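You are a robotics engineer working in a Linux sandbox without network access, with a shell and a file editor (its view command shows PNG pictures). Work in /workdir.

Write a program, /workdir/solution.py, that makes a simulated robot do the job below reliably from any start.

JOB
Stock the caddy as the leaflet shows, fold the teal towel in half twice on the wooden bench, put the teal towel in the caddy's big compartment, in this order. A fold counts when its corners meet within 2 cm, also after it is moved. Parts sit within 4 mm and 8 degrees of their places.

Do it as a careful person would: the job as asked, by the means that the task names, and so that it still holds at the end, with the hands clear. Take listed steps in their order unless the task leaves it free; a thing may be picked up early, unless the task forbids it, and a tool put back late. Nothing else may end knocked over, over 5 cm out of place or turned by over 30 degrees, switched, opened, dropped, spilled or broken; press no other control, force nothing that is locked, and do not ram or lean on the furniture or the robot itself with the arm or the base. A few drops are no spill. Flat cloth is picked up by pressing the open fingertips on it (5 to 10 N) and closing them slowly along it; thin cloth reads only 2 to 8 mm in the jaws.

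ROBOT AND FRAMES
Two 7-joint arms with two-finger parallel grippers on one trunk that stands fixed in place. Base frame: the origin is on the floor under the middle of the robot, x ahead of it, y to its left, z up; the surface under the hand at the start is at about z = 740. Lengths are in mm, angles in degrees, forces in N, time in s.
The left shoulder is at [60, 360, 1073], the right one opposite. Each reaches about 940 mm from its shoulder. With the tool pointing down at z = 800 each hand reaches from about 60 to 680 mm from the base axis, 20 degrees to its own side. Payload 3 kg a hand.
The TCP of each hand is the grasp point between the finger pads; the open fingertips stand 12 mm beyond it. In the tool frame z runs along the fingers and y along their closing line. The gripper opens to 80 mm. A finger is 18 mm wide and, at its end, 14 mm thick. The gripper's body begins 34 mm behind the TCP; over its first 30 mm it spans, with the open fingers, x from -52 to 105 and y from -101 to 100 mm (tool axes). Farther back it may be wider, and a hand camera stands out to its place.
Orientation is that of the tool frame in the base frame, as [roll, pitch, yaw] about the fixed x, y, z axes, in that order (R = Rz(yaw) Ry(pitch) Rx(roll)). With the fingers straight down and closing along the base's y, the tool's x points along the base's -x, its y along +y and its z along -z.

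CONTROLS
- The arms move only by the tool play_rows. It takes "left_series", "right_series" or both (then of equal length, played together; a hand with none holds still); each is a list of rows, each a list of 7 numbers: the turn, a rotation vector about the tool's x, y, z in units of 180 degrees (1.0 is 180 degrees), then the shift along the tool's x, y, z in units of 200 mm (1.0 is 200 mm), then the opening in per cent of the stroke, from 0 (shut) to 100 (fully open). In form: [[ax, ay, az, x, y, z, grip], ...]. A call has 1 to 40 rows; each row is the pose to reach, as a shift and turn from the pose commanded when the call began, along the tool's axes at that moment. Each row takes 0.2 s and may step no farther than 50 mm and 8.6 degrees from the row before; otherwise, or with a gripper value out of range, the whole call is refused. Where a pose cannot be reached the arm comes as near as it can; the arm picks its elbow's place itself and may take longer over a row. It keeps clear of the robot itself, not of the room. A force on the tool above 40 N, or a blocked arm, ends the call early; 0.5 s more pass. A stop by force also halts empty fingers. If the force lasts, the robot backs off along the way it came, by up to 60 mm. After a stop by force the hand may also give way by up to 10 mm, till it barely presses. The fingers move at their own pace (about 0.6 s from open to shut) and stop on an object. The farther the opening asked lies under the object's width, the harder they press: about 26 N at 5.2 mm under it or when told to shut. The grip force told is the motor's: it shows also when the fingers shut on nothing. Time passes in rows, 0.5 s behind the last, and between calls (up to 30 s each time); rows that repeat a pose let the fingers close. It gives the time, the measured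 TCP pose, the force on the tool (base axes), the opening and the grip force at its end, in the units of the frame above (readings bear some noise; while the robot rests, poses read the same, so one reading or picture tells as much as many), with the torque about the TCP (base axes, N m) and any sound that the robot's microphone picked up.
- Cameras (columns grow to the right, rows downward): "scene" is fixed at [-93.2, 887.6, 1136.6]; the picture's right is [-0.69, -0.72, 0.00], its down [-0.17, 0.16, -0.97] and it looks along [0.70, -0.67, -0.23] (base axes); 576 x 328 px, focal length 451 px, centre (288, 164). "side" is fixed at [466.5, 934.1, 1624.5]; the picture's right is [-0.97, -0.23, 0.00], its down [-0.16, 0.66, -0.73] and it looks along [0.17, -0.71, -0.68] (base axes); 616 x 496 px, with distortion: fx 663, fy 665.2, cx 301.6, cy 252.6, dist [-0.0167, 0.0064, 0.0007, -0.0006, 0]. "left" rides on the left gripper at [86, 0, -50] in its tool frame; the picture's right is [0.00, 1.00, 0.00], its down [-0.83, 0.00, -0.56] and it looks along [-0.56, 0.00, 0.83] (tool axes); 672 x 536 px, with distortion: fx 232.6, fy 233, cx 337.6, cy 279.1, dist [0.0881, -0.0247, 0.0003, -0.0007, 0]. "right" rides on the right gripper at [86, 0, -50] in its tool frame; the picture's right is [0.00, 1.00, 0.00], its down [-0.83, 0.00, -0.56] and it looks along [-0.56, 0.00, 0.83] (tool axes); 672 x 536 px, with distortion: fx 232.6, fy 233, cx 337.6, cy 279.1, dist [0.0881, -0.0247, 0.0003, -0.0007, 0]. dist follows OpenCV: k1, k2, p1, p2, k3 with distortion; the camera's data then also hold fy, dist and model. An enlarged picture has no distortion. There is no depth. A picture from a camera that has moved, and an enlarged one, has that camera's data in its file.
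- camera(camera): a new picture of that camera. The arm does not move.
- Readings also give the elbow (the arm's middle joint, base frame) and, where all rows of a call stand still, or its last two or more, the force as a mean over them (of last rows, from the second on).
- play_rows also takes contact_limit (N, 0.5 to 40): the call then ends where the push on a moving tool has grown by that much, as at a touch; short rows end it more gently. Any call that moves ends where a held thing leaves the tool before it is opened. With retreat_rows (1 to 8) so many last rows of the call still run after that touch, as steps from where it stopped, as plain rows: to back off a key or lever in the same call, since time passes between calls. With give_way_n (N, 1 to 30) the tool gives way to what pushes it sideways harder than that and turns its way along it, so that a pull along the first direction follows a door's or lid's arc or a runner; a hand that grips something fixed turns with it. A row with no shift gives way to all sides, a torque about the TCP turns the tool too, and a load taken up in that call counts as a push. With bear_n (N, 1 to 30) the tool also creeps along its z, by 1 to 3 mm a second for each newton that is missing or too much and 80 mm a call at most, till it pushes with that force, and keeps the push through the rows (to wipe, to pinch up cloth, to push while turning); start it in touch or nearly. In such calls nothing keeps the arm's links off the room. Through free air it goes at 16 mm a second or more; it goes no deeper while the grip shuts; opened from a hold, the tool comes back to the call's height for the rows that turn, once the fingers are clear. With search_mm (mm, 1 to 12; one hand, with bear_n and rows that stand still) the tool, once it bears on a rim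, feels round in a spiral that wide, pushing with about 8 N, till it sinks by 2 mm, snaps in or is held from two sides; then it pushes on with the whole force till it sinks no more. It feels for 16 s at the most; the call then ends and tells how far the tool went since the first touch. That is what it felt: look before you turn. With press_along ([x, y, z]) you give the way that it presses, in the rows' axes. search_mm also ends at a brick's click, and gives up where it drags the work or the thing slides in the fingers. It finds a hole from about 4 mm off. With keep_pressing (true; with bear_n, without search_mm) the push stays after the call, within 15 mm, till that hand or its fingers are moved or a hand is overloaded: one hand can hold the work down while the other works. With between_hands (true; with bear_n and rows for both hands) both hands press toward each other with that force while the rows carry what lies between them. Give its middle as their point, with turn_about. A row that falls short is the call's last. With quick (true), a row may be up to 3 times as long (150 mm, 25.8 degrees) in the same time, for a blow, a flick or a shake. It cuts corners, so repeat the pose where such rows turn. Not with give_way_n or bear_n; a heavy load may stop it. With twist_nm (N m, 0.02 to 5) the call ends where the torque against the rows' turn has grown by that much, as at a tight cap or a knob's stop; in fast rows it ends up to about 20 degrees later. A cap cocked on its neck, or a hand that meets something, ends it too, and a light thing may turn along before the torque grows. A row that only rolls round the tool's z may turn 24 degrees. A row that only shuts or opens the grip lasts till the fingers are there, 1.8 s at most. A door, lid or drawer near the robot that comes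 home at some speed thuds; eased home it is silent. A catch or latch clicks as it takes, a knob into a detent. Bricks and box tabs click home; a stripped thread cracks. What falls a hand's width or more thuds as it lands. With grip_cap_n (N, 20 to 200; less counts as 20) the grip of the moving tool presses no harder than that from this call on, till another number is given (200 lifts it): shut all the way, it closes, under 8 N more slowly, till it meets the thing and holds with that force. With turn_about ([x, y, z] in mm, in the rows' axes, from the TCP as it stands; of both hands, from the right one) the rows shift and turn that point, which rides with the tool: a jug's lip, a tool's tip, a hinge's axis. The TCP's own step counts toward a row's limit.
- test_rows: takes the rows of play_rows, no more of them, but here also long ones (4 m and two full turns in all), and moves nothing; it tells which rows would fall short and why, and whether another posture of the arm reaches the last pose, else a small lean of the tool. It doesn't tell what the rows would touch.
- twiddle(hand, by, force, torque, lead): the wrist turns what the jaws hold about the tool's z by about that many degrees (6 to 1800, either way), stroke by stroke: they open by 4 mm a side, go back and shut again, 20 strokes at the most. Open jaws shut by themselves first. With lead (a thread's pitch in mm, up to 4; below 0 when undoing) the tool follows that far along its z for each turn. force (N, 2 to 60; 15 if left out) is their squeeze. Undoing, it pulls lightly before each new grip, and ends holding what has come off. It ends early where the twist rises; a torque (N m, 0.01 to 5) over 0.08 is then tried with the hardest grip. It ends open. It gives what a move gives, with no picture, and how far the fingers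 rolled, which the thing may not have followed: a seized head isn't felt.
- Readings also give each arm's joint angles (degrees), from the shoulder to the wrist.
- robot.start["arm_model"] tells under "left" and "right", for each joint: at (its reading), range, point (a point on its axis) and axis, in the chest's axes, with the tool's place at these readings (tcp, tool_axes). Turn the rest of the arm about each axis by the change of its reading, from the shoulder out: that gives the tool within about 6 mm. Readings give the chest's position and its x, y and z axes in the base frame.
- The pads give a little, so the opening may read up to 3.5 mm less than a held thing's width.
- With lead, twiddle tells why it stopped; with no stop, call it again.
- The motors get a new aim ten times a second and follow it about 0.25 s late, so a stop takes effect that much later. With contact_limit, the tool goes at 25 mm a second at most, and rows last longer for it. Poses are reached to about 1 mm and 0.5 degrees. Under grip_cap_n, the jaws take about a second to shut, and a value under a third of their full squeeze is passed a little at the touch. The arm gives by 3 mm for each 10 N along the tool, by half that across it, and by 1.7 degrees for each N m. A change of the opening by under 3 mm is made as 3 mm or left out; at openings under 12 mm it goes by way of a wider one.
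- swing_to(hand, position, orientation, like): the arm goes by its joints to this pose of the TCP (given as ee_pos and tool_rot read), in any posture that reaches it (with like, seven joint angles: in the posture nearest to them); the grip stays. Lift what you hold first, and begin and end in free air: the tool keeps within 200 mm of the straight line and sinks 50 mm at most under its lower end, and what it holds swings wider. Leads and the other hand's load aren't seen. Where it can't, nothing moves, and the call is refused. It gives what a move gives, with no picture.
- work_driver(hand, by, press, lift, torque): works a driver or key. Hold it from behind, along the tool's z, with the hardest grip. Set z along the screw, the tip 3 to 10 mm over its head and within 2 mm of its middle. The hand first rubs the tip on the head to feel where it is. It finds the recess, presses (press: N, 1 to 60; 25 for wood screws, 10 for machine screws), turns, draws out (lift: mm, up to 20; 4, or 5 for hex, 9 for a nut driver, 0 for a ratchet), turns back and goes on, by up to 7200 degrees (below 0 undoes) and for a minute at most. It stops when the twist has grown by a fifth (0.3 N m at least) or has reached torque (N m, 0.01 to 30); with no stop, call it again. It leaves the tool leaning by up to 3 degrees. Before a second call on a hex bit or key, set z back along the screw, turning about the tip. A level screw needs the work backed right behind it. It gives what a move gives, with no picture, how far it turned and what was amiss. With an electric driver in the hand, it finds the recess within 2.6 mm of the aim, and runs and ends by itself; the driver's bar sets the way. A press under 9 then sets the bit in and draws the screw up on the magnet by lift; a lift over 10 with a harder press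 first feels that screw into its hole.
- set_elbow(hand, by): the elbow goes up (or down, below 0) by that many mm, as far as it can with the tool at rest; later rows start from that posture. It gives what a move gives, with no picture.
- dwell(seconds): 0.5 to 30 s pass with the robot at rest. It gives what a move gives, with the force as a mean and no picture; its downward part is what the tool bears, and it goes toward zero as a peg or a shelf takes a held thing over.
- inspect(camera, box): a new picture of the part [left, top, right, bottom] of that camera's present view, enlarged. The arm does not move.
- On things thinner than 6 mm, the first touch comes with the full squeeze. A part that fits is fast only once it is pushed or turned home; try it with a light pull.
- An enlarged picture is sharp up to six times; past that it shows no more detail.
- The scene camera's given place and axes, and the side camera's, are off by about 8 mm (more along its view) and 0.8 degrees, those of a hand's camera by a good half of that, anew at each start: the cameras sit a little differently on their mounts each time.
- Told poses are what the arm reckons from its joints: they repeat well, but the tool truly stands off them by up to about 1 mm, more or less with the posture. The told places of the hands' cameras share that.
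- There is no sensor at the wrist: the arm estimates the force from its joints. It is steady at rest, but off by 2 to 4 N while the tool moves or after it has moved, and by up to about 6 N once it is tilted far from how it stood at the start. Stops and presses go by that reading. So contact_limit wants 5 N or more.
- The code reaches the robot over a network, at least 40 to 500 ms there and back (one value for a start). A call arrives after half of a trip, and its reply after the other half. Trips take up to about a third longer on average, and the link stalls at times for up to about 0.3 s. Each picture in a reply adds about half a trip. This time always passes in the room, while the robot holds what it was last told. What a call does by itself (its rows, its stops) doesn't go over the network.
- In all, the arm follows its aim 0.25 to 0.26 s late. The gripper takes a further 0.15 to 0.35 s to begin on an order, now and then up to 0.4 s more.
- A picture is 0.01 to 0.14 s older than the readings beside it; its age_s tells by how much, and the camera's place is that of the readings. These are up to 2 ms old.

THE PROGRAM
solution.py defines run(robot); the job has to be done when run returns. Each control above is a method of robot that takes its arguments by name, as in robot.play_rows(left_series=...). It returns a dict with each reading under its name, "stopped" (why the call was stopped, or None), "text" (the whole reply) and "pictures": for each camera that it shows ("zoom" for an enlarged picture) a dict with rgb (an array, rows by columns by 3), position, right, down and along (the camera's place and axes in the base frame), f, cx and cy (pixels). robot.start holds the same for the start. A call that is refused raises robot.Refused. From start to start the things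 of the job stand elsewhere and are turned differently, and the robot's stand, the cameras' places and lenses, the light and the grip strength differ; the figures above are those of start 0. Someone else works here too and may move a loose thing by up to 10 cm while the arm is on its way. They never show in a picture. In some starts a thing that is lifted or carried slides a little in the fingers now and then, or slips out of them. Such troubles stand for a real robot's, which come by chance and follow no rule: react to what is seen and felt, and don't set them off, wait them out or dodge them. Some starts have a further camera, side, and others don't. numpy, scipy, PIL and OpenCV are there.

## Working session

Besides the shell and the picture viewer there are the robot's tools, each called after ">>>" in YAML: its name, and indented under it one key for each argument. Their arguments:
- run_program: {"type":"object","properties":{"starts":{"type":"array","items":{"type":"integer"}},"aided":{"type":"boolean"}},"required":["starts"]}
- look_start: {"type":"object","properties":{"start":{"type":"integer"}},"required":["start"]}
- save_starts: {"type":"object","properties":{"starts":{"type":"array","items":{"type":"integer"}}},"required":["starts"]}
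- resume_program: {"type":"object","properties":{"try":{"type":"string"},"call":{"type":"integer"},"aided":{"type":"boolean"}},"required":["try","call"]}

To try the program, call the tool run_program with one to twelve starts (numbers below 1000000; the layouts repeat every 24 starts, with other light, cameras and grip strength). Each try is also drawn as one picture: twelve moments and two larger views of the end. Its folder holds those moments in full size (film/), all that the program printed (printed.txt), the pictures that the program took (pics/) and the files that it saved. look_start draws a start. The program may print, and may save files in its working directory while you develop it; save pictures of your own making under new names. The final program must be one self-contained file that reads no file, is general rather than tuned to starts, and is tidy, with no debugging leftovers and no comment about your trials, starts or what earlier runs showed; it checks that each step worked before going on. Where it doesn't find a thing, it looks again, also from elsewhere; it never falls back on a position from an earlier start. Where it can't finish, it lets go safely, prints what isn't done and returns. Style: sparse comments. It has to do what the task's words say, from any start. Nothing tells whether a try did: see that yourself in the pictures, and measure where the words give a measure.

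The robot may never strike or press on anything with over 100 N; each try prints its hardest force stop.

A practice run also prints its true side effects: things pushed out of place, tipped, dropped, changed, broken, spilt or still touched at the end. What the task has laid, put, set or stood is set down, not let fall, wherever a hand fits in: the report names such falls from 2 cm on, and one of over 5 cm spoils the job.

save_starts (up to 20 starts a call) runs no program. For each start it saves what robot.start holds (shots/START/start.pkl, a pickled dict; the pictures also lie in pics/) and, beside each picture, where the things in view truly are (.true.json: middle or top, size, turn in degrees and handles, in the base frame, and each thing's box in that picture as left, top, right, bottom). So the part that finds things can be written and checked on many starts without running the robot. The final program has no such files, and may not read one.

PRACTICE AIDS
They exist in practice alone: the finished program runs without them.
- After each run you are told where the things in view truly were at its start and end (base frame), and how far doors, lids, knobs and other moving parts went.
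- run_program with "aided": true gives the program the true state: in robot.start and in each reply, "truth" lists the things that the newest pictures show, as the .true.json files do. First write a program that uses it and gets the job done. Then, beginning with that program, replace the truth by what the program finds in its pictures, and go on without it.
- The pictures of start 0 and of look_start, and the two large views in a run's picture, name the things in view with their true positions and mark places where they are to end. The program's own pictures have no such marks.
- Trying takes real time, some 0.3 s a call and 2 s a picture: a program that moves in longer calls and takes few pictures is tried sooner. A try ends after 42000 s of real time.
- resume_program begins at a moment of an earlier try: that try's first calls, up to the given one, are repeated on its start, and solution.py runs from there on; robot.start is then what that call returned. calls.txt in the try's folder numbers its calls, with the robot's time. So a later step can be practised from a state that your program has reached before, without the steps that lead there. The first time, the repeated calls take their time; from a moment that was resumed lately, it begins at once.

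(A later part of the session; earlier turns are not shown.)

```bash
cd /workdir; cat src/f_stock.py src/h_run.py; cat q19.py dev.py build.sh
```

```text
# ---------------------------------------------------------------- stocking

LEAFLET_STEPS = (("red", "yellow", "green"), ("blue", "orange"), ("purple", "pink"))
OVER_ALL_Z = 912.0
OTHER = {LEFT: RIGHT, RIGHT: LEFT}


def tilts_for(part):
    if part.upright:
        return 0, 15, -15, 30, -30, 42, -42, 52, -52
    return (62,) if part.kind is BRUSH else (62, -62)


def in_tool(colour, tilt):
    """A part as it lies in the jaws, where this tilt of the hand stands it upright."""
    axis = tool(0, tilt)[2]
    return Part(colour, -KINDS[colour].held_at * axis, axis)


def placings(hand, room, part, foot):
    """Poses from which to let go of a part (told in the tool's axes) at its place, the best first."""
    cloud, found = room.cloud(part.colour), []
    tilt = np.degrees(np.arctan2(-part.axis[0], -part.axis[2]))
    for early in (0, 5, 10):
        poses = poses_at(hand, foot + early * UP, tilt, part.kind.opening, cloud, part.foot)
        found += [(score - early / 4 - abs(tilt) / 40, pose) for score, pose in poses]
        if poses and poses[0][0] > AMPLE - 4:
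            break
    return sorted(found, key=lambda f: -f[0])


def graspings(hand, room, part, tilt):
    p = part.point(part.kind.held_at)
    if part.upright:
        return poses_at(hand, p, tilt, part.kind.opening, room.cloud(part.colour))
    R = tool(heading(part.axis), tilt - 90) if tilt > 0 else tool(heading(-part.axis), tilt + 90)
    return [(AMPLE, To(p + 3.5 * UP, R))] * int(slack(hand, p, R) > 0)


def stocking_order(caddy):
    """The leaflet's steps; within a step, the farthest socket first."""
    return [c for step in LEAFLET_STEPS for c in sorted(step, key=lambda c: -dist(caddy.socket(c), SHOULDER[LEFT]))]


def outlook(room, caddy):
    """The merit of the hardest placing if the caddy stood there."""
    trial, worst = Room(room.corner, room.caddy), AMPLE
    trial.caddy, trial.parts = caddy, room.parts
    for colour in stocking_order(caddy):
        best, foot = -9.0, trial.seated(colour).foot
        hands = (LEFT,) if KINDS[colour] is BRUSH else (LEFT, RIGHT)
        for hand, tilt in [(h, t) for h in hands for t in tilts_for(room.parts[colour])]:
            if best < min(worst, 6):
                best = max([best] + [score for score, _ in placings(hand, trial, in_tool(colour, tilt), foot)[:1]])
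        worst = min(worst, best)
        trial.stocked.append(colour)
    return worst


def leeway(pose):
    return [To(pose.p - 8 * UP), To(pose.p + backing(pose.R)), To(pose.p + 60 * UP)]


def transfer(hands, room, hand, part, foot, failed, to_beat=-9):
    """The merit and the grasp of the best way to a place that the arm can go, or None."""
    options = []
    for tilt in tilts_for(part):
        places = placings(hand, room, in_tool(part.colour, tilt), foot)
        grasps = graspings(hand, room, part, tilt) if places else []
        cost = abs(tilt) / 15 + 4 * sum(abs(tilt - t) < 8 for t in failed)
        options += [(min(g + 2, p, 10) + (g + p) / 20 - cost, min(g + 2, p), grasp, place)
                    for g, grasp in grasps[:6:2] for p, place in places[:14] if min(g + 2, p) > to_beat]
    if options:
        make_way(hands, hand)
    height, refused = OVER_ALL_Z + part.kind.held_at, []
    for _, score, grasp, place in sorted(options, key=lambda o: -o[0]):
        if len(refused) > 25:
            break
        if grasp in refused or place in refused:
            continue
        there = route(hand, hands.now(hand), grasp, height)
        if not hands.can(hand, there):
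            refused.append(grasp)
        elif not hands.can(hand, there + route(hand, grasp, place, height) + leeway(place)):
            refused.append(place)
        else:
            note("transfer", hand, part.colour, score, "refused", len(refused), "grasp", yaw_and_tilt(hand, grasp.p, grasp.R), "place", yaw_and_tilt(hand, place.p, place.R), place.p[2] - foot[2] - part.kind.held_at)
            return score, grasp
    return None


def make_way(hands, hand):
    other = OTHER[hand]
    if dist(hands.p(other), PARKED[other].p) > 30:
        hands.travel(other, PARKED[other], 1020)


def find_caddy(hands, hand, near):
    for far, turn, tilt in ((330, 0, -15), (400, 30, 0), (400, -30, 0)):
        hands.travel(hand, viewpoint(hand, at(near, WALL_Z), far, turn, tilt, 1020), 1020)
        view = hands.look(hand)
        caddy = spot_caddy(view)
        if caddy is not None:
            caddy, clarity = caddy.fitted(view)
            if clarity > 1.5:
                return caddy
    raise Failed("the caddy is not to be seen")


def find_parts(hands, room, wanted):
    """Looks over the bench till these parts are found, and notes all loose ones on the way."""
    make_way(hands, LEFT)
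    missing = set(wanted)
    for offset, turn in (((70, 310), 0), ((90, 420), -30), ((40, 250), 40), ((0, 20), 0), ((-90, 170), -40), ((0, -230), 0)):
        hands.travel(LEFT, viewpoint(LEFT, at(room.caddy.xy + offset, 760), 350, turn, -15, 1000), 1000)
        hands.set_grip(LEFT, OPEN)
        view = hands.look(LEFT)
        for colour in set(KINDS) - set(room.stocked):
            score, part = spot_part(view, colour, room.caddy, room.plan)
            if score > (2.25 if colour in missing else 2.6):
                room.parts[colour] = part
                missing.discard(colour)
        if not missing:
            return
    raise Failed("not found: " + ", ".join(f"the {c} {KINDS[c].name}" for c in missing))


def pick(hands, hand, part, grasp):
    """Closes the fingers on a part; returns it as held, or None."""
    kind = part.kind
    hands.travel(hand, To(grasp.p + 80 * UP, grasp.R, kind.opening), OVER_ALL_Z + kind.held_at)
    view = hands.look(hand)
    seen, clarity = part.settled(view, 2.0)
    if kind is BRUSH:
        lower = Part(part.colour, part.foot + (part.foot - view.eye) * 0.06, part.axis)
        lower, sure = lower.settled(view, 2.0)
        note("lower", lower.foot, sure * 10)
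        if sure > clarity + 0.15:
            seen, clarity = lower, sure
    note("before grasp", seen.foot, seen.foot - part.foot, "clarity", clarity * 10, "like", seen.likeness(view) * 10)
    if clarity < 1.35 or seen.likeness(view) < (0.25 if clarity > 1.7 else 0.4):
        return None
    p = grasp.p + seen.point(kind.held_at) - part.point(kind.held_at)
    R = grasp.R if part.upright else about("z", heading(seen.axis) - heading(part.axis)) @ grasp.R
    hands.go(hand, To(p + 32 * UP, R), step=25)
    path = [To(p)] if part.upright else [To(p + 6 * UP), *[To(grip=kind.width + 1)] * 3, To(p)]
    hands.go(hand, *path, step=10, contact_limit=8)
    if hands.p(hand)[2] < p[2] + 7 and abs(hands.set_grip(hand, 0) - kind.width + 1) < 4:
        note("holds", hands.width(hand), hands.p(hand) - p)
        return Held(seen, hands.look(hand), hands.now(hand), hands.width(hand))
    note("MISSED", hands.width(hand), hands.p(hand) - p)
    let_go(hands, hand, kind)
    return None


def let_go(hands, hand, kind):
    hands.set_grip(hand, kind.opening)
    now = hands.now(hand)
    hands.go(hand, To(now.p + backing(now.R) * (now.R[2, 0] < 0)), step=12)
    hands.go(hand, To(hands.p(hand) + 70 * UP), step=20)


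def holding(hands, hand, kind):
    return hands.width(hand) > min(kind.width, 16) - 5


def hover(hands, room, hand, part, foot, height, shunned):
    """Brings the held part upright to a height over its place; returns how early it is to be let go, or None."""
    now = hands.now(hand)
    near = dist(part.foot[:2], foot[:2]) < 45
    options = [(score - near * turn_between(now.R, pose.R) / 9, pose)
               for score, pose in placings(hand, room, part.carried(now, TOOL), foot)
               if all(turn_between(pose.R, R) > 12 for R in shunned)]
    for _, place in sorted(options, key=lambda o: -o[0])[:12]:
        lowered = part.carried(now, place).foot[2] - foot[2]
        end = To(place.p + (height - lowered) * UP, place.R)
        short = near and turn_between(now.R, place.R) < 25
        path = [end] if short else route(hand, now, end, OVER_ALL_Z + part.kind.held_at)
        if hands.can(hand, path + leeway(place)):
            note("hover", yaw_and_tilt(hand, place.p, place.R), "early", lowered, "merit", _)
            return None if hands.go(hand, *path, step=15 if short else 36) else lowered
    return None


def lower(hands, hand, part, mouth, depth):
    """Lowers the held part's foot through a mouth; returns how deep it got and whether it met anything."""
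    p = hands.p(hand) + mouth - part.foot
    hands.go(hand, To(p + 10 * UP), step=10)
    met = hands.go(hand, To(p - depth * UP), step=5, contact_limit=7)
    note("sunk", p[2] - hands.p(hand)[2], "of", depth, hands.read[hand + "_ft_force"], hands.read[hand + "_joint angles"])
    return p[2] - hands.p(hand)[2], met


def put_in(hands, room, hand, held):
    """Lowers the held part into its socket; tells whether it is in."""
    colour, kind = held.part.colour, held.part.kind
    depth = SOCKETS[colour][2] - FLOOR_Z
    part, early, shunned, nudges = held.part.carried(TOOL, hands.now(hand)), None, [], [0, 0, 3, -3]
    for _ in range(8):
        if early is None:
            early = hover(hands, room, hand, part, room.seated(colour).foot, depth + 28, shunned)
        if early is None or not nudges or not holding(hands, hand, kind):
            return False
        view, now = hands.look(hand), hands.now(hand)
        part = held.follow(view)
        caddy = room.caddy.fitted(view)[0]
        mouth, sure = caddy.aim(view, colour, room.stocked)
        note("caddy", caddy.xy - room.caddy.xy, caddy.yaw - room.caddy.yaw, "aim", mouth - caddy.socket(colour), sure * 10, "miss", mouth - part.foot)
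        if sure < 1.6:
            room.caddy, early = find_caddy(hands, hand, room.caddy.xy), None
            part = part.carried(now, hands.now(hand))
            continue
        room.caddy = caddy
        if part.axis[2] < np.cos(np.radians(3)):
            early = hover(hands, room, hand, part, room.seated(colour).foot, depth + 28, shunned)
            part = part.carried(now, hands.now(hand))
            if early is None:
                return False
        mouth = at(mouth + nudges.pop(0) * np.cross(hands.R(hand)[:, 1], UP), FLOOR_Z + depth)
        sunk, met = lower(hands, hand, part, mouth, depth - early - 1)
        if sunk > max(depth - 19, 5.5) and holding(hands, hand, kind):
            part = held.follow(hands.look(hand), sunk)
            note("verify", part.point(sunk) - mouth)
            if dist(part.point(sunk)[:2], mouth[:2]) < 9:
                return True
        now = hands.now(hand)
        part = held.part.carried(TOOL, now)
        hands.go(hand, To(now.p + (sunk + 28) * UP), step=10)
        if not met and sunk < depth - early - 4:
            shunned.append(now.R)
            part, early = part.carried(now, hands.now(hand)), None
    return False


def put_down(hands, room, hand, held, foot):
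    """Stands the held part on a level place; tells whether it got there."""
    part = held.part.carried(TOOL, hands.now(hand))
    for height in (45, 25):
        if hover(hands, room, hand, part, foot, height, []) is None or not holding(hands, hand, part.kind):
            return False
        now = hands.now(hand)
        part = held.follow(hands.look(hand))
        if part.axis[2] > np.cos(np.radians(4)):
            break
    lower(hands, hand, part.carried(now, hands.now(hand)), foot, 4)
    return True


def in_place(hands, hand, room, colour):
    """Whether a part is seen to stand in its socket, from one of several sides."""
    for turn, tilt in ((0, -15), (60, -10), (-60, -10)):
        hands.travel(hand, viewpoint(hand, room.caddy.socket(colour), 270, turn, tilt), OVER_ALL_Z + 60)
        view = hands.look(hand)
        room.caddy = room.caddy.fitted(view)[0]
        seated = room.seated(colour)
        seen, clarity = seated.settled(view, 1.0)
        note("in place?", colour, seen.foot - seated.foot, clarity * 10, seen.likeness(view) * 10)
        if seen.likeness(view) > 0.25 and dist(seen.foot, seated.foot) < (9 if seen.kind is BRUSH else 4):
            return True
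    return False


def relay_spot(room):
    """The place in the big compartment that both hands reach most easily."""
    spots = [room.caddy.point(u, v, FLOOR_Z) for u in (-80, -35, 10) for v in (-75, -28, 15)]
    return min(spots, key=lambda p: max(dist(p, shoulder) for shoulder in SHOULDER.values()))


def choose_move(hands, room, part, failed):
    """Which hand takes the part where: (hand, grasp or None, a place on the way or None for the socket)."""
    foot = room.seated(part.colour).foot
    left = transfer(hands, room, LEFT, part, foot, failed)
    to_beat = -2 if left is None else left[0] + 2
    if to_beat < 4 and part.upright:
        right = transfer(hands, room, RIGHT, part, foot, failed, to_beat)
        if right is not None:
            return RIGHT, right[1], None
        spot = relay_spot(room)
        if transfer(hands, room, RIGHT, Part(part.colour, spot), foot, failed, to_beat) is not None:
            relay = transfer(hands, room, LEFT, part, spot, failed)
            if relay is not None:
                return LEFT, relay[1], spot
    return LEFT, left and left[1], None


def put_back(hands, hand, kind, grasp):
    if not hands.go(hand, *route(hand, hands.now(hand), To(grasp.p + 25 * UP, grasp.R), OVER_ALL_Z + kind.held_at), step=30):
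        hands.go(hand, To(grasp.p + 4 * UP * (kind is BRUSH)), step=5, contact_limit=6)
        let_go(hands, hand, kind)
    elif holding(hands, hand, kind):
        raise Failed(f"the {kind.name} can't be put back")


def seat(hands, room, colour):
    failed = []
    for _ in range(6):
        part = room.parts[colour]
        hand, grasp, stop = choose_move(hands, room, part, failed)
        make_way(hands, hand)
        held = grasp and pick(hands, hand, part, grasp)
        grasp = hands.now(hand)
        if held is not None and stop is not None and put_down(hands, room, hand, held, stop):
            let_go(hands, hand, part.kind)
            room.parts[colour] = Part(colour, stop)
            continue
        if held is not None and stop is None and put_in(hands, room, hand, held):
            let_go(hands, hand, part.kind)
            if in_place(hands, hand, room, colour):
                room.stocked.append(colour)
                return note("STOCKED", colour, hands.read[hand + "_joint angles"])
        elif held is not None and holding(hands, hand, part.kind):
            failed.append(yaw_and_tilt(hand, grasp.p, grasp.R)[1])
            put_back(hands, hand, part.kind, grasp)
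        make_way(hands, LEFT)
        room.caddy = find_caddy(hands, LEFT, room.caddy.xy)
        find_parts(hands, room, [colour])
    raise Failed(f"the {colour} {KINDS[colour].name} is not in its socket")


def draw_caddy_near(hands, room):
    """Pulls the caddy a little toward the robot by its wall, where its far sockets are out of reach."""
    caddy = room.caddy
    outlooks = {pull: outlook(room, Caddy(caddy.xy - (pull, 0), caddy.yaw)) for pull in (0, 20, 36)}
    pull = min(p for p, score in outlooks.items() if score > min(max(outlooks.values()) - 1, 3))
    note("outlooks", list(outlooks.values()), "pull", pull)
    if not pull:
        return
    holds = [(caddy.point(-143.7, v, 766), 90) for v in (-80, -28, 25)] + [(caddy.point(u, -133.6, 766), 0) for u in (-90, -35, 20)]
    holds += [(caddy.point(73.6, -28, 766), 90)]
    poses = [To(p, tool(caddy.yaw + way + flip, tilt), 18) for p, way in holds for flip in (0, 180) for tilt in (0, 15, -15, -30, -42)]
    cloud = room.cloud()
    for pose in sorted(poses, key=lambda w: -merit(LEFT, w.p, w.R, 18, cloud) - 2 * -w.R[2, 2])[:8]:
        end = To(pose.p - (pull, 0, 0))
        if merit(LEFT, pose.p, pose.R, 18, cloud) > 0 and hands.can(LEFT, route(LEFT, hands.now(LEFT), pose, CLEAR_Z) + [end]):
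            hands.travel(LEFT, To(pose.p + 60 * UP, pose.R, 18))
            seen, clarity = caddy.fitted(hands.look(LEFT))
            if clarity > 1.5 and dist(seen.xy, caddy.xy) < 4 and not hands.go(LEFT, pose, step=10, contact_limit=8):
                hands.set_grip(LEFT, 0)
                hands.go(LEFT, end, To(), step=6)
                hands.set_grip(LEFT, 18)
            hands.go(LEFT, To(hands.p(LEFT) + 60 * UP), step=15)
            break
    room.caddy = find_caddy(hands, LEFT, caddy.xy)


def stock_caddy(hands, room):
    find_parts(hands, room, KINDS)
    draw_caddy_near(hands, room)
    for colour in stocking_order(room.caddy):
        seat(hands, room, colour)


def get_bearings(hands):
    """Finds the bench and the caddy, and trues both hand cameras on the caddy's sockets."""
    hands.move({RIGHT: [To((560, -380, 1080), tool(0, -10), OPEN)], LEFT: [To((600, 170, 1090), tool(0), OPEN)]})
    bench_view = hands.look(RIGHT)
    caddy = spot_caddy(hands.look(LEFT)) or find_caddy(hands, LEFT, (740, 50))
    for hand in (RIGHT, LEFT):
        make_way(hands, hand)
        for _ in range(3):
            views = []
            for turn, tilt, far in ((-55, -10, 280), (0, -15, 260), (55, -10, 280), (0, 15, 400)):
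                hands.travel(hand, viewpoint(hand, caddy.point(15, 25, WALL_Z), far, turn, tilt))
                views.append(hands.look(hand))
            hands.mount[hand], seen, miss = find_mount(views, caddy)
            note("mount", hands.mount[hand], miss * 100)
            if miss < 0.6:
                caddy = seen
                break
            hands.mount[hand] = np.zeros(6)
            caddy = find_caddy(hands, hand, caddy.xy)
        else:
            raise Failed("the caddy's sockets are not clearly seen")
    bench_view.remount(hands.mount[RIGHT])
    return Room(bench_corner(bench_view), caddy)


# ---------------------------------------------------------------- the job

def stand_down(hands, room):
    """Sets down whatever a hand still holds, and lifts both hands clear."""
    for hand in SHOULDER:
        if room is not None and hands.grip[hand] == 0 and hands.width(hand) > 0.8:
            over_bench = np.maximum(hands.p(hand)[:2], room.corner + 60)
            hands.go(hand, To(at(over_bench, hands.p(hand)[2])), step=20)
            hands.go(hand, To(at(over_bench, BENCH_Z + 20)), step=5, contact_limit=7)
            hands.set_grip(hand, min(hands.width(hand) + 16, OPEN))
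        hands.rise(hand, 1000, step=25)


def run(robot):
    hands, room = Hands(robot), None
    steps = [("the caddy is not stocked", stock_caddy), ("the towel is not folded and put away", fold_and_stow),
             ("the towel does not lie well in the big compartment", check_towel)]
    try:
        room = get_bearings(hands)
        while steps:
            steps[0][1](hands, room)
            steps.pop(0)
        print("Done: the caddy is stocked, and the towel lies folded in its big compartment.")
    except (Failed, robot.Refused) as reason:
        print(f"Not done: {'; '.join(text for text, _ in steps[:2])} ({reason}).")
    try:
        stand_down(hands, room)
    except robot.Refused as reason:
        print(f"The hands could not be lifted clear ({reason}).")
_run = run
def run(robot):
    global DEV_TOWEL
    DEV_TOWEL = False
    robot = Spy(robot)
    _fs = fold_and_stow
    def fs(h, room):
        global DEV_TOWEL
        DEV_TOWEL = True; Spy.origin = np.r_[room.corner, 0]; note("STOCKING DONE"); _fs(h, room)
    globals()["fold_and_stow"] = fs
    _run(robot)
    if "teal towel" in robot.truth:
        cs = np.array(robot.truth["teal towel"]["own_corners"])
        note("GAPS", sorted(round(dist(cs[i], cs[j])) for i in range(4) for j in range(i)))


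# ---------------------------------------------------------------- DEV ONLY
import time as _time
_LOG = open("log.txt", "w")
def _fmt(w):
    if isinstance(w, (np.ndarray, list, tuple)):
        try:
            a = np.array(w, float)
            return str(np.round(a, 1 if np.abs(a).max() < 100 else 0).tolist()).replace(".0,", ",").replace(".0]", "]").replace(" ", "")
        except Exception:
            return str(w)
    return "%.1f" % w if isinstance(w, (float, np.floating)) else str(w)
class Spy:
    me = None; origin = np.zeros(3)
    def __init__(s, robot):
        s._r = robot; s.start = robot.start; s.Refused = robot.Refused; s.n = 0; s.t = robot.start.get("t", 0)
        s.truth = {t["name"]: t for t in robot.start.get("truth", [])}; Spy.me = s
    def __getattr__(s, k):
        f = getattr(s._r, k)
        def call(**kw):
            r = f(**kw); s.n += 1; s.t = r.get("t", s.t)
            if k in ("camera", "inspect"):
                for t in r.get("truth", []):
                    s.truth[t["name"]] = t
                    if t["name"] == "teal towel" and DEV_TOWEL:
                        note("  TRUTH", kw["camera"], np.array(t["own_corners"]) - Spy.origin, "top", t["top_z"], "open", str(t["lies_open"]))
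            return r
        return call
DEV_TOWEL = True
def note(*words):
    s = Spy.me
    print("%3d %5.1f" % (s.n, s.t) if s else "", *map(_fmt, words), file=_LOG, flush=True)

def dump(**kw):
    if not Spy.me.truth: return
    import pickle
    s = Spy.me; t = s.truth.get(kw["held"].colour + " " + kw["held"].kind.name); c = {"brush": 77, "bottle": 61, "jar": 24}[kw["held"].kind.name]; note("  TRUE tilt", t["tilt"], "err prior", (kw["held"].point(c) - t["centre"]) @ kw["now"].R, "fit", (kw["fine"].point(c) - t["centre"]) @ kw["now"].R, np.degrees(np.arccos(kw["fine"].axis[2])))
    out = {k: ([vars(x) for x in v] if isinstance(v, list) else {a: b for a, b in vars(v).items() if a != "kind"} if hasattr(v, "__dict__") else v) for k, v in kw.items()}
    pickle.dump((out, t), open("jaws%03d.pkl" % s.n, "wb"))
#!/bin/bash
# build.sh [probe.py] : src + dev + probe -> solution.py ; build.sh final : src only
if [ "$1" = final ]; then cat src/*.py > solution.py; else cat src/*.py dev.py $1 > solution.py; fi
python3 -m py_compile solution.py
```

```bash
cd /workdir; cat src/g_towel.py
```

```text
# ---------------------------------------------------------------- spreading the towel

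FINGERTIP = 12.0
OVERHANG = 20.0
FRONT, SIDEWAYS = 180.0, -90.0


def survey(hands, room):
    """The towel's outline, from above."""
    plan = Plan(room.corner - 80, room.corner + (560, 600))
    for offset, tilt in (((180, 180), -10), ((150, 330), 0), ((230, 100), 10)):
        hands.travel(RIGHT, To(at(room.corner + offset, 1026), tool(0, tilt), OPEN), 860)
        towel = towel_outline(hands.look(RIGHT), plan)
        if towel is not None:
            return towel
    raise Failed("the towel is not to be seen")


def lane(room):
    """The y of the spread towel's middle: clear of the bench's right edge and, as far as may be, of the caddy."""
    walls = np.vstack(room.caddy.walls())
    limit = walls[walls[:, 0] < room.corner[0] + 200, 1].min(initial=np.inf)
    return float(np.clip(limit - SIDE / 2 - 38, room.corner[1] + 150, max(room.corner[1] + 180, -410)))


def on_cloth(view, pose, opening, towel):
    """Whether the towel still lies round both fingertips."""
    teal = tealness(view.rgb)
    tip, ahead, aside = pose.p + FINGERTIP * pose.R[:, 2], unit(pose.R[:, 0] * (1, 1, 0)), pose.R[:, 1]
    offsets = [(-12, -12), (-12, 0), (-12, 12), (-12, 24), (0, 18), (0, 28), (12, 18), (12, 28), (24, 18)]
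    for side in (1, -1):
        spots = [at(tip + side * max(opening / 2 + across, 0) * aside + along * ahead, BENCH_Z + 3) for across, along in offsets]
        spots = [spot for spot in spots if towel.depth(spot) > 4]
        if len(spots) < 3 or (view.sample(teal, np.array([spots])) > 0.3).mean() < 0.7:
            return False
    return True


def drag(hands, room, towel, track, opening=76.0):
    """Presses both fingertips on the towel and slides them along a track of (xy, heading across the tips).

    Returns where the spot that was pressed lies now."""
    def poses(flip, tilt):
        turns = [tool(angle + flip, tilt) for _, angle in track]
        return [To(at(xy, BENCH_Z + 2 + abs(tilt) / 7) - FINGERTIP * R[:, 2], R) for (xy, _), R in zip(track, turns)]

    def worth(flip, tilt):
        yaws = [yaw_and_tilt(RIGHT, w.p, w.R)[0] for w in poses(flip, tilt)]
        if np.abs(np.diff(yaws) - np.diff([angle for _, angle in track])).max() > 90:
            return -99
        return min(10, *[merit(RIGHT, w.p, w.R, opening, cloud) for w in poses(flip, tilt)]) - abs(tilt) / 8 - abs(yaws[0]) / 90

    cloud = room.cloud()
    ways = sorted([(worth(flip, tilt), flip, tilt) for flip in (0, 180) for tilt in (0, 12, -12, 24, -24)], reverse=True)
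    for score, flip, tilt in ways[:4]:
        first, *rest = poses(flip, tilt)
        above = To(first.p + 90 * UP, first.R, opening)
        if score > -4 and hands.can(RIGHT, route(RIGHT, hands.now(RIGHT), above, CLEAR_Z) + [first] + rest):
            break
    else:
        note("NO DRAG", ways[:3])
        return track[0][0]
    hands.travel(RIGHT, above)
    hands.go(RIGHT, To(first.p + 6 * UP), step=22)
    press = dict(bear_n=7, press_along=[float(v) for v in -first.R[2]])
    hands.go(RIGHT, To(), To(), To(), **press)
    now = hands.now(RIGHT)
    pressed = on_cloth(hands.look(RIGHT), now, opening, towel)
    note("drag", score, yaw_and_tilt(RIGHT, first.p, first.R), [np.r_[xy - room.corner, a] for xy, a in (track[0], track[-1])], "z", now.p[2], pressed)
    if pressed:
        hands.go(RIGHT, *[To(at(w.p, now.p[2]), w.R) for w in rest], step=18, turn=6, **press)
    hands.rise(RIGHT, 830)
    return track[-1 if pressed else 0][0]


@dataclass
class Hold:
    """Where to press the towel; the rest of it lies toward `trail` and reaches so far."""
    spot: np.ndarray
    trail: float
    reach: float
    opening: float = 76.0

    def firm(self, towel, room):
        tips = [self.spot + side * (self.opening / 2 + 5) * toward(self.trail + 90) for side in (1, -1)]
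        return all(towel.depth(tip) > 9 and (tip > room.corner + 12).all() for tip in tips)

    def creases(self, towel, within):
        return int((np.linalg.norm(towel.creases - self.spot, axis=1) < within).sum())

    def edge(self):
        return min((SIDEWAYS, FRONT), key=lambda edge: abs(wrap(edge - self.trail)))


def comb(hands, room, towel, hold, edge):
    """Turns the towel, slides it till all but the pressed spot hangs over an edge of the bench, and draws it back."""
    turn, radius = wrap(edge - hold.trail), np.clip(dist(hold.spot, towel.middle), 50, 105)
    way = int(edge == SIDEWAYS)
    line = np.array([min(room.corner[0] + 205, 750), lane(room)])

    def inside(far):
        return np.where(np.arange(2) == way, room.corner + far, line), hold.trail + turn

    start = hold.spot + radius * toward(hold.trail)
    end = inside(np.clip((start - room.corner)[way] - 60, 30, 105))[0]
    shares = np.linspace(0, 1, 2 + int(abs(turn) / 30))
    track = [(start + (end - start) * k - radius * toward(hold.trail + turn * k), hold.trail + turn * k) for k in shares]
    back = min(hold.reach + 14, 305 if way else 815 - room.corner[0])
    return drag(hands, room, towel, track + [inside(29), inside(29), inside(back)], hold.opening)


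def holds_on(towel):
    """Holds at the outline's corners and along it, each with the doubt that it is at the cloth's own hem."""
    for corner in towel.corners():
        for inset, opening in ((58, 66), (56, 50), (52, 34), (46, 20)):
            doubt = max(1.5 - corner["score"], 0) * 8 + (66 - opening) / 3
            yield doubt, Hold(corner["tip"] + inset * corner["inward"], heading(corner["inward"]), 412 - inset, opening)
    for index in range(0, len(towel.points), 10):
        middle, way, bend = fit_line(towel.run(index, -50, 50))
        yield min(bend * 3, 20) + min(fit_line(towel.run(index, -130, 130))[2], 20), Hold(
            middle + 42 * leftward(way), heading(leftward(way)), SIDE - 20)


def comb_flaws(hands, room, towel, square, last):
    """Combs the towel from its smoothest corner or edge, though not from where it was held last."""
    flaws = np.vstack([square.bare, towel.creases, towel.middle]).mean(0) - towel.middle

    def cost(doubt, hold):
        lee = unit(flaws) @ toward(hold.trail) * (towel.area > 0.45 * SPREAD ** 2)
        again = sum(dist(hold.spot, spot) < 50 for spot in last)
        return doubt + hold.creases(towel, 30 + hold.opening / 2.5) * 0.7 + wrap(hold.edge() - hold.trail) ** 2 / 500 - 12 * lee + 45 * again

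    holds = [(cost(doubt, hold), hold) for doubt, hold in holds_on(towel) if hold.firm(towel, room)]
    score, hold = min(holds, key=lambda h: h[0], default=(0, Hold(towel.middle, SIDEWAYS, 200, 40)))
    note("hold", score, hold.reach, hold.opening)
    return comb(hands, room, towel, hold, hold.edge())


def comb_square(hands, room, towel, square, last):
    """Combs the towel from a far edge over the front of the bench, so that it ends square to it."""
    holds = [Hold(square.toward(side, SIDE / 2 - 45), square.yaw + side + 180, SIDE - 42) for side in (0, 90, -90)]
    holds = [hold for hold in holds if hold.firm(towel, room) and hold.creases(towel, 130) < 25]
    if not holds:
        return comb_flaws(hands, room, towel, square, last)
    hold = min(holds, key=lambda h: abs(wrap(FRONT - h.trail)) + 3 * h.creases(towel, 130) + 60 * sum(dist(h.spot, s) < 50 for s in last))
    return comb(hands, room, towel, hold, FRONT)


class Spreading:
    """Lays the towel flat, step by step, with its near hem a little over the bench's edge."""

    def __init__(self):
        self.last, self.clean = [], False

    def step(self, hands, room, towel):
        """Makes the next move; once none is needed, returns the near hem's corners, by hand."""
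        square = Square(towel, room.corner)
        corners = {hand: square.toward(angle, SPREAD / 2 ** 0.5) for hand, angle in ((LEFT, 135), (RIGHT, -135))}
        over = room.corner[0] - np.array([corners[LEFT][0], corners[RIGHT][0]])
        self.clean |= all(towel.depth(c + 16 * unit(square.middle - c)) > 0 for c in corners.values()) and over.max() < 15
        note("towel", square.middle - room.corner, square.yaw, "area", towel.area / SPREAD ** 2 * 100, "filled", square.filled * 100, "creases", len(towel.creases), over, self.clean)
        if square.filled < 0.86 or towel.area < 0.6 * SPREAD ** 2:
            self.last, self.clean = [comb_flaws(hands, room, towel, square, self.last)], False
        elif (not self.clean or square.filled < 0.95 or len(towel.creases) > 40 or abs(square.yaw) > 6
              or abs(square.middle[1] - lane(room)) > 30 or over.min() < -60):
            self.last, self.clean = [comb_square(hands, room, towel, square, self.last)], False
        elif np.abs(over - OVERHANG).max() > 6:
            spot, way = square.toward(180, 50), over.mean() - OVERHANG
            drag(hands, room, towel, [(spot, 0), (spot + (way + 2 * np.sign(way), 0), -square.yaw)])
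        else:
            return corners
        return None


# ---------------------------------------------------------------- folding

HEM_HOLD = {LEFT: tool(90, -30), RIGHT: tool(-90, -20)}
HEM_POSTURE = {LEFT: [110, 57, -58, 105, 100, 20, 70], RIGHT: [-8, -6, -15, 152, 76, 30, -6]}
SIDES = ((LEFT, 1), (RIGHT, -1))
CORNER_INSET, LEAN, HEM_Z = 22.0, 42.0, 744.0
# how far the lower fingertip stands off the bench's edge, its height, and the opening
SCOOP = ((32, 707, 80), (6, 707, 80), (6, 716, 80), (6, 724, 72), (5, 731, 62), (5, 736, 52), (4, 739, 42),
         (3, 741, 32), (2, 742, 22), (1, 743, 12), *[(0, HEM_Z, 0)] * 4)


def holding_hem(hold, xy, z, lean=LEAN, way=0.0, grip=0.0, back=0.0):
    """The pose with the lower fingertip at a point, closing across a hem and leaning toward the cloth, which lies toward `way`."""
    R = about("z", way) @ about("y", -lean) @ hold
    middle = at(xy, z) + grip / 2 * R[:, 1] * np.sign(R[2, 1])
    return To(middle - (FINGERTIP + 9 * abs(hold[2, 0]) + back) * R[:, 2], R, grip)


def before_hem(hold, spot, way=0.0):
    return holding_hem(hold, spot - 60 * toward(way), 870, 35, way, OPEN, 20)


def lies_as_before(hands, hand, room, towel):
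    view, now = hands.look(hand), hands.now(hand)
    for box in finger_boxes(OPEN):
        view.cover(now.p + (box[:3] + CUBE * (box[3:] + 3)) @ now.R.T)
    grid = Plan(towel.points.min(0) - 40, towel.points.max(0) + 40, 8).xy.reshape(-1, 2)
    depth, spots = np.array([towel.depth(p) for p in grid]), np.insert(grid, 2, BENCH_Z + 6, axis=1)
    telling = (grid > room.corner + 10).all(1) & (abs(abs(depth) - 24) < 12) & view.shows(spots) & (view.sample(view.clear, spots[None])[0] > 0)
    agrees = (view.sample(tealness(view.rgb), spots[None])[0] > 0.3) == (depth > 0)
    note("as before", hand, telling.sum(), agrees[telling].mean() * 100)
    return agrees[telling].sum() >= 0.7 * telling.sum()


def scoop(hands, room, towel, holds, spots, way):
    """Brings a finger up under a hem that stands over the bench's edge and closes on both its faces; tells whether it holds."""
    def poses(*steps):
        return {h: [holding_hem(holds[h], spots[h] - off * toward(way), z, LEAN, way, grip) for off, z, grip in steps] for h in spots}

    if not all(lies_as_before(hands, hand, room, towel) for hand in spots):
        return False
    stop = hands.move(poses((50, 740, OPEN))) or hands.move(poses(*SCOOP), step=14)
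    note("held", [hands.width(h) for h in spots], *[hands.read[h + "_ft_force"] for h in spots])
    if stop or not holding_cloth(hands, *spots):
        hands.move(poses((2, 742, 20), (5, 738, 40), (12, 730, 60), (30, 730, 70), (55, 745, OPEN)), step=10)
        hands.move({h: [before_hem(holds[h], spots[h], way)] for h in spots})
        return False
    return True


def holding_cloth(hands, *which):
    return all(0.8 < hands.width(hand) < 25 for hand in which)


def abreast(spots, z, lean=LEAN, grip=0.0):
    return {h: holding_hem(HEM_HOLD[h], spots[h], z, lean, 0, grip) for h in SHOULDER}


def together(hands, *ways, **options):
    return hands.move({h: [way[h] for way in ways] for h in SHOULDER}, **options)


def lower_hem(hands, room, middle):
    """Where the corners of the trailing hem lie on the bench, by hand; None if they are not seen."""
    plan = Plan((room.corner[0] - 50, middle - 220), (room.corner[0] + 125, middle + 220))
    corners = {}
    for hand, side in SIDES:
        part = towel_outline(hands.look(hand), plan)
        if part is None:
            return None
        guess = part.points[(part.points @ (-1, side)).argmax()]
        corner = part.corner_near(guess, 15)
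        corners[hand] = guess if corner is None else corner
    note("hem", [c - room.corner for c in corners.values()])
    lies_well = abs(dist(*corners.values()) - SIDE) < 14 and all(c[0] > room.corner[0] - 8 for c in corners.values())
    return corners if lies_well else None


def fold_once(hands, room, towel, corners):
    """Takes the near hem by both corners, trails the towel onto the bench and lays the hem back on the other."""
    edge = room.corner[0]
    spots = {h: np.array([edge + 1, corners[h][1] - side * (CORNER_INSET + 1.5)]) for h, side in SIDES}
    middle, half = (spots[LEFT][1] + spots[RIGHT][1]) / 2, SIDE / 2 - CORNER_INSET

    def both(x, z, lean, grip=0.0):
        way = abreast({h: (edge + x, middle + side * half) for h, side in SIDES}, z, lean, grip)
        return way if slack(LEFT, way[LEFT].p, way[LEFT].R) > 5 else both(x - 3, z, lean, grip)

    def trail(height):
        stop = together(hands, both(0, 1030, 22), both(-35, 1030, 22), both(-35, height, 22), step=30)
        if stop or together(hands, both(50, height, 28), both(168, 880, 42), both(145, 850, 30), step=20):
            return None
        return lower_hem(hands, room, middle)

    def lay_back(hem):
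        along = unit(hem[LEFT] - hem[RIGHT])
        inward = -leftward(along)
        ends = {h: (hem[LEFT] + hem[RIGHT]) / 2 + side * half * along + (spots[h][0] - corners[h][0] + 6) * inward for h, side in SIDES}
        note("ends", *[e - room.corner for e in ends.values()])

        def short_of(far, z, lean=LEAN, grip=0.0):
            return abreast({h: ends[h] + far * inward for h in ends}, z, lean, grip)

        together(hands, short_of(55, 815, 34), short_of(16, 780, 40), short_of(0, 757), step=15)
        together(hands, *[short_of(0, z, LEAN, grip) for z, grip in ((759, 14), (761, 24), (760, 34), (758, 34))])
        together(hands, short_of(-30, 760, LEAN, 34), short_of(-45, 790, LEAN, 34), short_of(-70, 900, 30, 34), step=14)

    for hand in (RIGHT, LEFT):
        hands.swing(hand, both(-35, ALOFT_Z, 22, OPEN)[hand], HEM_POSTURE[hand])
    ready = not hands.move({h: [before_hem(HEM_HOLD[h], spots[h])] for h in spots})
    if ready and scoop(hands, room, towel, HEM_HOLD, spots, 0):
        together(hands, both(0, 790, 36), both(0, 900, 28), step=30)
        for height in (1006, 1011, 1002):
            hem = trail(height) if holding_cloth(hands, LEFT, RIGHT) else None
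            if hem is not None and holding_cloth(hands, LEFT, RIGHT):
                lay_back(hem)
                break
        else:
            together(hands, both(150, 900, 30), both(150, 765, 30), *[both(150, 765, 30, 30)] * 3, both(0, 900, 30, 30), step=20)
    hands.go(LEFT, To(hands.p(LEFT) + (-40, 60, 90)))
    hands.park(LEFT)


def lined_up(hands, room, towel, box, size, anchor, place, across=0):
    """Whether the folded towel lies square to the bench with the middle of one side at a place; if not, slides it there."""
    way = place - box.point(*anchor)
    note("box", box.middle - room.corner, box.yaw, box.size, box.filled * 100, "way", way)
    if abs(box.yaw) < 2.5 and abs(way @ anchor) < 4 and dist(way, 0) < 15:
        return True
    spot = box.point(*anchor) - about("z", box.yaw)[:2, :2] @ (size * anchor / 2)
    drag(hands, room, towel, [(spot, across + box.yaw), (np.array(place) - size * anchor / 2 + unit(way), across)])
    return False


def fold_again(hands, room, towel, box, size):
    """Takes the strip's right end, which stands over the bench's edge, and carries it over to the left end."""
    hold, left_end = tool(-90), box.point(-0.12, 1)
    start = np.array([box.point(-0.12, -1)[0], room.corner[1] + 1])
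    end = left_end - (start[1] - left_end[1] + size[1] + 15) * toward(box.yaw + 90)

    def arc_at(share, z, lean):
        return holding_hem(hold, start + (end - start) * share, z, lean, 90)

    hands.go(RIGHT, before_hem(hold, start, 90))
    if scoop(hands, room, towel, {RIGHT: hold}, {RIGHT: start}, 90):
        hands.go(RIGHT, arc_at(0.03, 775, 38), arc_at(0.2, 830, 25), arc_at(0.5, 855, 0), arc_at(0.72, 835, -15), step=20)
        hands.go(RIGHT, arc_at(0.92, 790, -18), arc_at(1, 757, -18), step=15)
        hands.set_grip(RIGHT, 56)
        hands.go(RIGHT, To(hands.p(RIGHT) + (0, 10, 50)), step=15)
    hands.rise(RIGHT, 950)


# ---------------------------------------------------------------- putting the towel away

PACKET_TILTS = (0, 15, -18, -35)
PACKET_WAY = {LEFT: 0, RIGHT: 90}
PACKET, PACKET_OPENING = 150.0, 30.0


def layings(hand, tilt, room):
    """Paths that trail the hanging towel over a wall, which sweeps its layers one way, into the big compartment.

    They come with their merits, the best first; the last pose is for the open hand."""
    middle, cloud, found = room.caddy.compartment(), room.cloud(), []
    for (side, outside), askew, flipped in product(((0, 214), (180, 150)), (0, 12, -12), (0, 1)):
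        way, hold = room.caddy.yaw + side + askew, tool(180 * flipped - 90, tilt)

        def pose(far, z, lean):
            return holding_hem(hold, middle + far * toward(way), z, lean, way)

        def worth(*poses):
            return min(10, *[merit(hand, w.p, w.R, PACKET_OPENING, cloud) for w in poses])

        first = max((15, 30, 0, 45), key=lambda lean: worth(pose(outside, 879, lean)) - abs(lean - 20) / 20)
        if worth(pose(outside, 879, first)) < 1:
            continue
        paths = []
        for last, high in product((20, 8, 32), (0, 15, 30, 45)):
            end = -46 + high / 3
            stops = ((outside, 915), (outside, 879), (95, 872), (20, 826 + high / 2), (end, 768 + high), (end - 18, 780 + high))
            path = [pose(far, z, first + (last - first) * share) for (far, z), share in zip(stops, (0, 0, 0.3, 0.7, 1, 1))]
            score = worth(*path[-2:])
            if score > 1:
                paths.append((min(score, worth(*path[:-2])) - high / 8 - abs(last - 22) / 12, path))
        score, path = max(paths, key=lambda p: p[0], default=(-99, None))
        if score > -6:
            found.append((score - abs(askew) / 6 - 20 * flipped - 2 * (path[0].p[0] < room.corner[0] + 20), path))
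    return sorted(found, key=lambda f: -f[0])


def carryings(hand, start, end):
    """Routes over the stocked caddy; in some the hand stands upright while it turns."""
    for height in (1085, 1050):
        yield route(hand, start, end, height)
        a, b = (To(at(start.p + (end.p - start.p) * share, height), tool(yaw_and_tilt(hand, w.p, w.R)[0]))
                for share, w in ((0.3, start), (0.6, end)))
        yield route(hand, start, a, height) + route(hand, a, b, height) + route(hand, b, end, height)


def way_on(hands, hand, before, laying):
    """A route from the end of one path to the start of another, such that the arm can go all three; or None."""
    return next((way for way in carryings(hand, before[-1], laying[0]) if hands.can(hand, before + way + laying)), None)


def spine_spot(hand, room):
    """Where the folded towel's spine is to stand over the bench's edge for this hand."""
    return np.array([room.corner[0] + 1, lane(room) + 70]) if hand == LEFT else room.corner + (115, 1)


def ways_into_caddy(hand, room):
    """A hand's ways to lay the towel into the caddy, as (merit, tilt, path), the best first."""
    found = []
    for tilt in PACKET_TILTS:
        taking = holding_hem(tool(-90, tilt), spine_spot(hand, room), HEM_Z, LEAN, PACKET_WAY[hand])
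        ease = posture(hand, taking.p, taking.R)[0]
        if ease > 3:
            found += [(score + min(ease, 8) / 4 - abs(tilt) / 20, tilt, path) for score, path in layings(hand, tilt, room)[:4]]
    note("ways", hand, sorted([f[0] for f in found])[::-1][:5])
    return sorted(found, key=lambda f: -f[0])


def plan_stowing(hands, hand, room, spot):
    """The hand's tilt and the paths that lift, carry and lay the towel, or None."""
    way = PACKET_WAY[hand]
    for score, tilt, laying in ways_into_caddy(hand, room):
        hold = tool(-90, tilt)
        taking = route(hand, hands.now(hand), before_hem(hold, spot, way), ALOFT_Z)
        taking += [holding_hem(hold, spot - off * toward(way), z, LEAN, way, grip) for off, z, grip in (*SCOOP[:2], SCOOP[-1])]
        lifting = [holding_hem(hold, spot + far * toward(way), z, lean, way) for far, z, lean in ((25, 790, 32), (60, 860, 20), (65, 910, 15))]
        carrying = way_on(hands, hand, taking + lifting, laying)
        if carrying is not None:
            note("stow", hand, tilt, score, laying[-2].p, wrap(heading(laying[0].p - laying[-1].p) - room.caddy.yaw), laying[0].R[2, 1], laying[-1].R[2, 1])
            return tilt, lifting, carrying, laying
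    return None


def caddy_in_sight(hands, hand, room):
    view = hands.look(hand)
    caddy, clarity = room.caddy.fitted(view)
    if clarity < 1.5:
        caddy, clarity = (spot_caddy(view) or caddy).fitted(view)
    note("over caddy", caddy.xy - room.caddy.xy, clarity * 10, hands.width(hand))
    return caddy if clarity > 1.5 else room.caddy


def put_away(hands, hand, room, towel, spot, plan):
    """Takes the folded towel by its spine and lays it into the big compartment; tells whether it got there."""
    tilt, lifting, carrying, laying = plan
    hold, way = tool(-90, tilt), PACKET_WAY[hand]
    hands.travel(hand, before_hem(hold, spot, way), ALOFT_Z)
    if not scoop(hands, room, towel, {hand: hold}, {hand: spot}, way):
        return False
    stop = hands.go(hand, *lifting, step=20) or not holding_cloth(hands, hand) or hands.go(hand, *carrying[:-1], step=25, turn=5)
    if not stop:
        planned, room.caddy = room.caddy, caddy_in_sight(hands, hand, room)
        if dist(planned.xy, room.caddy.xy) > 8 or abs(wrap(planned.yaw - room.caddy.yaw)) > 4:
            ways = ((way_on(hands, hand, [hands.now(hand)], path), path) for _, path in layings(hand, tilt, room))
            laying = next((way + path for way, path in ways if way), None)
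            if laying is None:
                raise Failed("the caddy has been moved out of reach")
        stop = hands.go(hand, *laying[:-4], step=20, turn=5) or hands.go(hand, *laying[-4:-1], step=10)
    hands.look(hand)
    laid = not stop and holding_cloth(hands, hand)
    hands.set_grip(hand, PACKET_OPENING)
    if laid:
        hands.go(hand, To(laying[-1].p), To(laying[-1].p + 40 * UP), step=8)
    hands.rise(hand, ALOFT_Z)
    return laid


class Stowing:
    """Brings the folded towel's spine over the edge from which a hand can take it to the caddy, and has it carried there."""

    def __init__(self, room):
        self.way = PACKET_WAY[RIGHT]
        merits = {hand: max([w[0] for w in ways_into_caddy(hand, room)], default=-99) for hand in SHOULDER}
        self.choice = sorted(merits, key=lambda hand: -merits[hand] - 1.5 * (hand == RIGHT))

    def step(self, hands, room, towel, box):
        """Makes the next move; tells whether the towel is in the caddy."""
        if not self.choice:
            raise Failed("no way to lay the towel into the caddy")
        hand = self.choice[0]
        way, spot = PACKET_WAY[hand], spine_spot(hand, room)
        inward = np.round(toward(way))
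        if way != self.way:
            end = spot + 75 * inward
            if drag(hands, room, towel, [(box.middle, self.way + box.yaw), (box.middle, way), (end, way)]) is end:
                self.way = way
        elif lined_up(hands, room, towel, box, box.size, inward, spot + (PACKET - OVERHANG - 3) * inward, way):
            spot = np.where(inward, spot, box.point(*-inward))
            room.caddy = find_caddy(hands, RIGHT, room.caddy.xy)
            make_way(hands, hand)
            plan = plan_stowing(hands, hand, room, spot)
            if plan is not None:
                return put_away(hands, hand, room, towel, spot, plan)
            self.choice.pop(0)
        return False


def fold_and_stow(hands, room):
    """Looks at the towel and makes the move that its shape calls for, till it is carried to the caddy."""
    spreading, made, sizes, stowing = Spreading(), 0, {}, None
    for _ in range(45):
        make_way(hands, RIGHT)
        towel = survey(hands, room)
        box = Box(towel)
        folds = box.folds() if box.folds() <= made else 0
        size = sizes.setdefault(folds, box.size)
        if folds == 0:
            corners = spreading.step(hands, room, towel)
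            if corners is not None:
                note("SPREAD")
                fold_once(hands, room, towel, corners)
                made, sizes = 1, {}
                note("FOLD1")
        elif folds == 1:
            if lined_up(hands, room, towel, box, size, (0, 1), room.corner + (115, size[1] - OVERHANG - 2)):
                fold_again(hands, room, towel, box, size)
                made, stowing = 2, None
                note("FOLD2")
        else:
            stowing = stowing or Stowing(room)
            if stowing.step(hands, room, towel, box):
                return
    raise Failed("the towel does not fold neatly")


def check_towel(hands, room):
    middle = room.caddy.compartment()
    make_way(hands, LEFT)
    hands.travel(LEFT, viewpoint(LEFT, at(middle, FLOOR_Z), 300, 0, -25, 1000), 1000)
    view = hands.look(LEFT)
    plan = Plan(middle - 260, middle + 260, 2.0)
    line = plan.outline(plan.draw(view, tealness(view.rgb), FLOOR_Z + 10) > 0.4)
    if line is None:
        raise Failed("it is not to be seen there")
    inside = (line - middle) @ about("z", room.caddy.yaw)[:2, :2]
    note("in compartment", inside.min(0), inside.max(0), Box(Outline(line)).size, Outline(line).area / SPREAD ** 2 * 100)
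    if np.abs(inside).max() > 118:
        raise Failed("it reaches over the wall")
```

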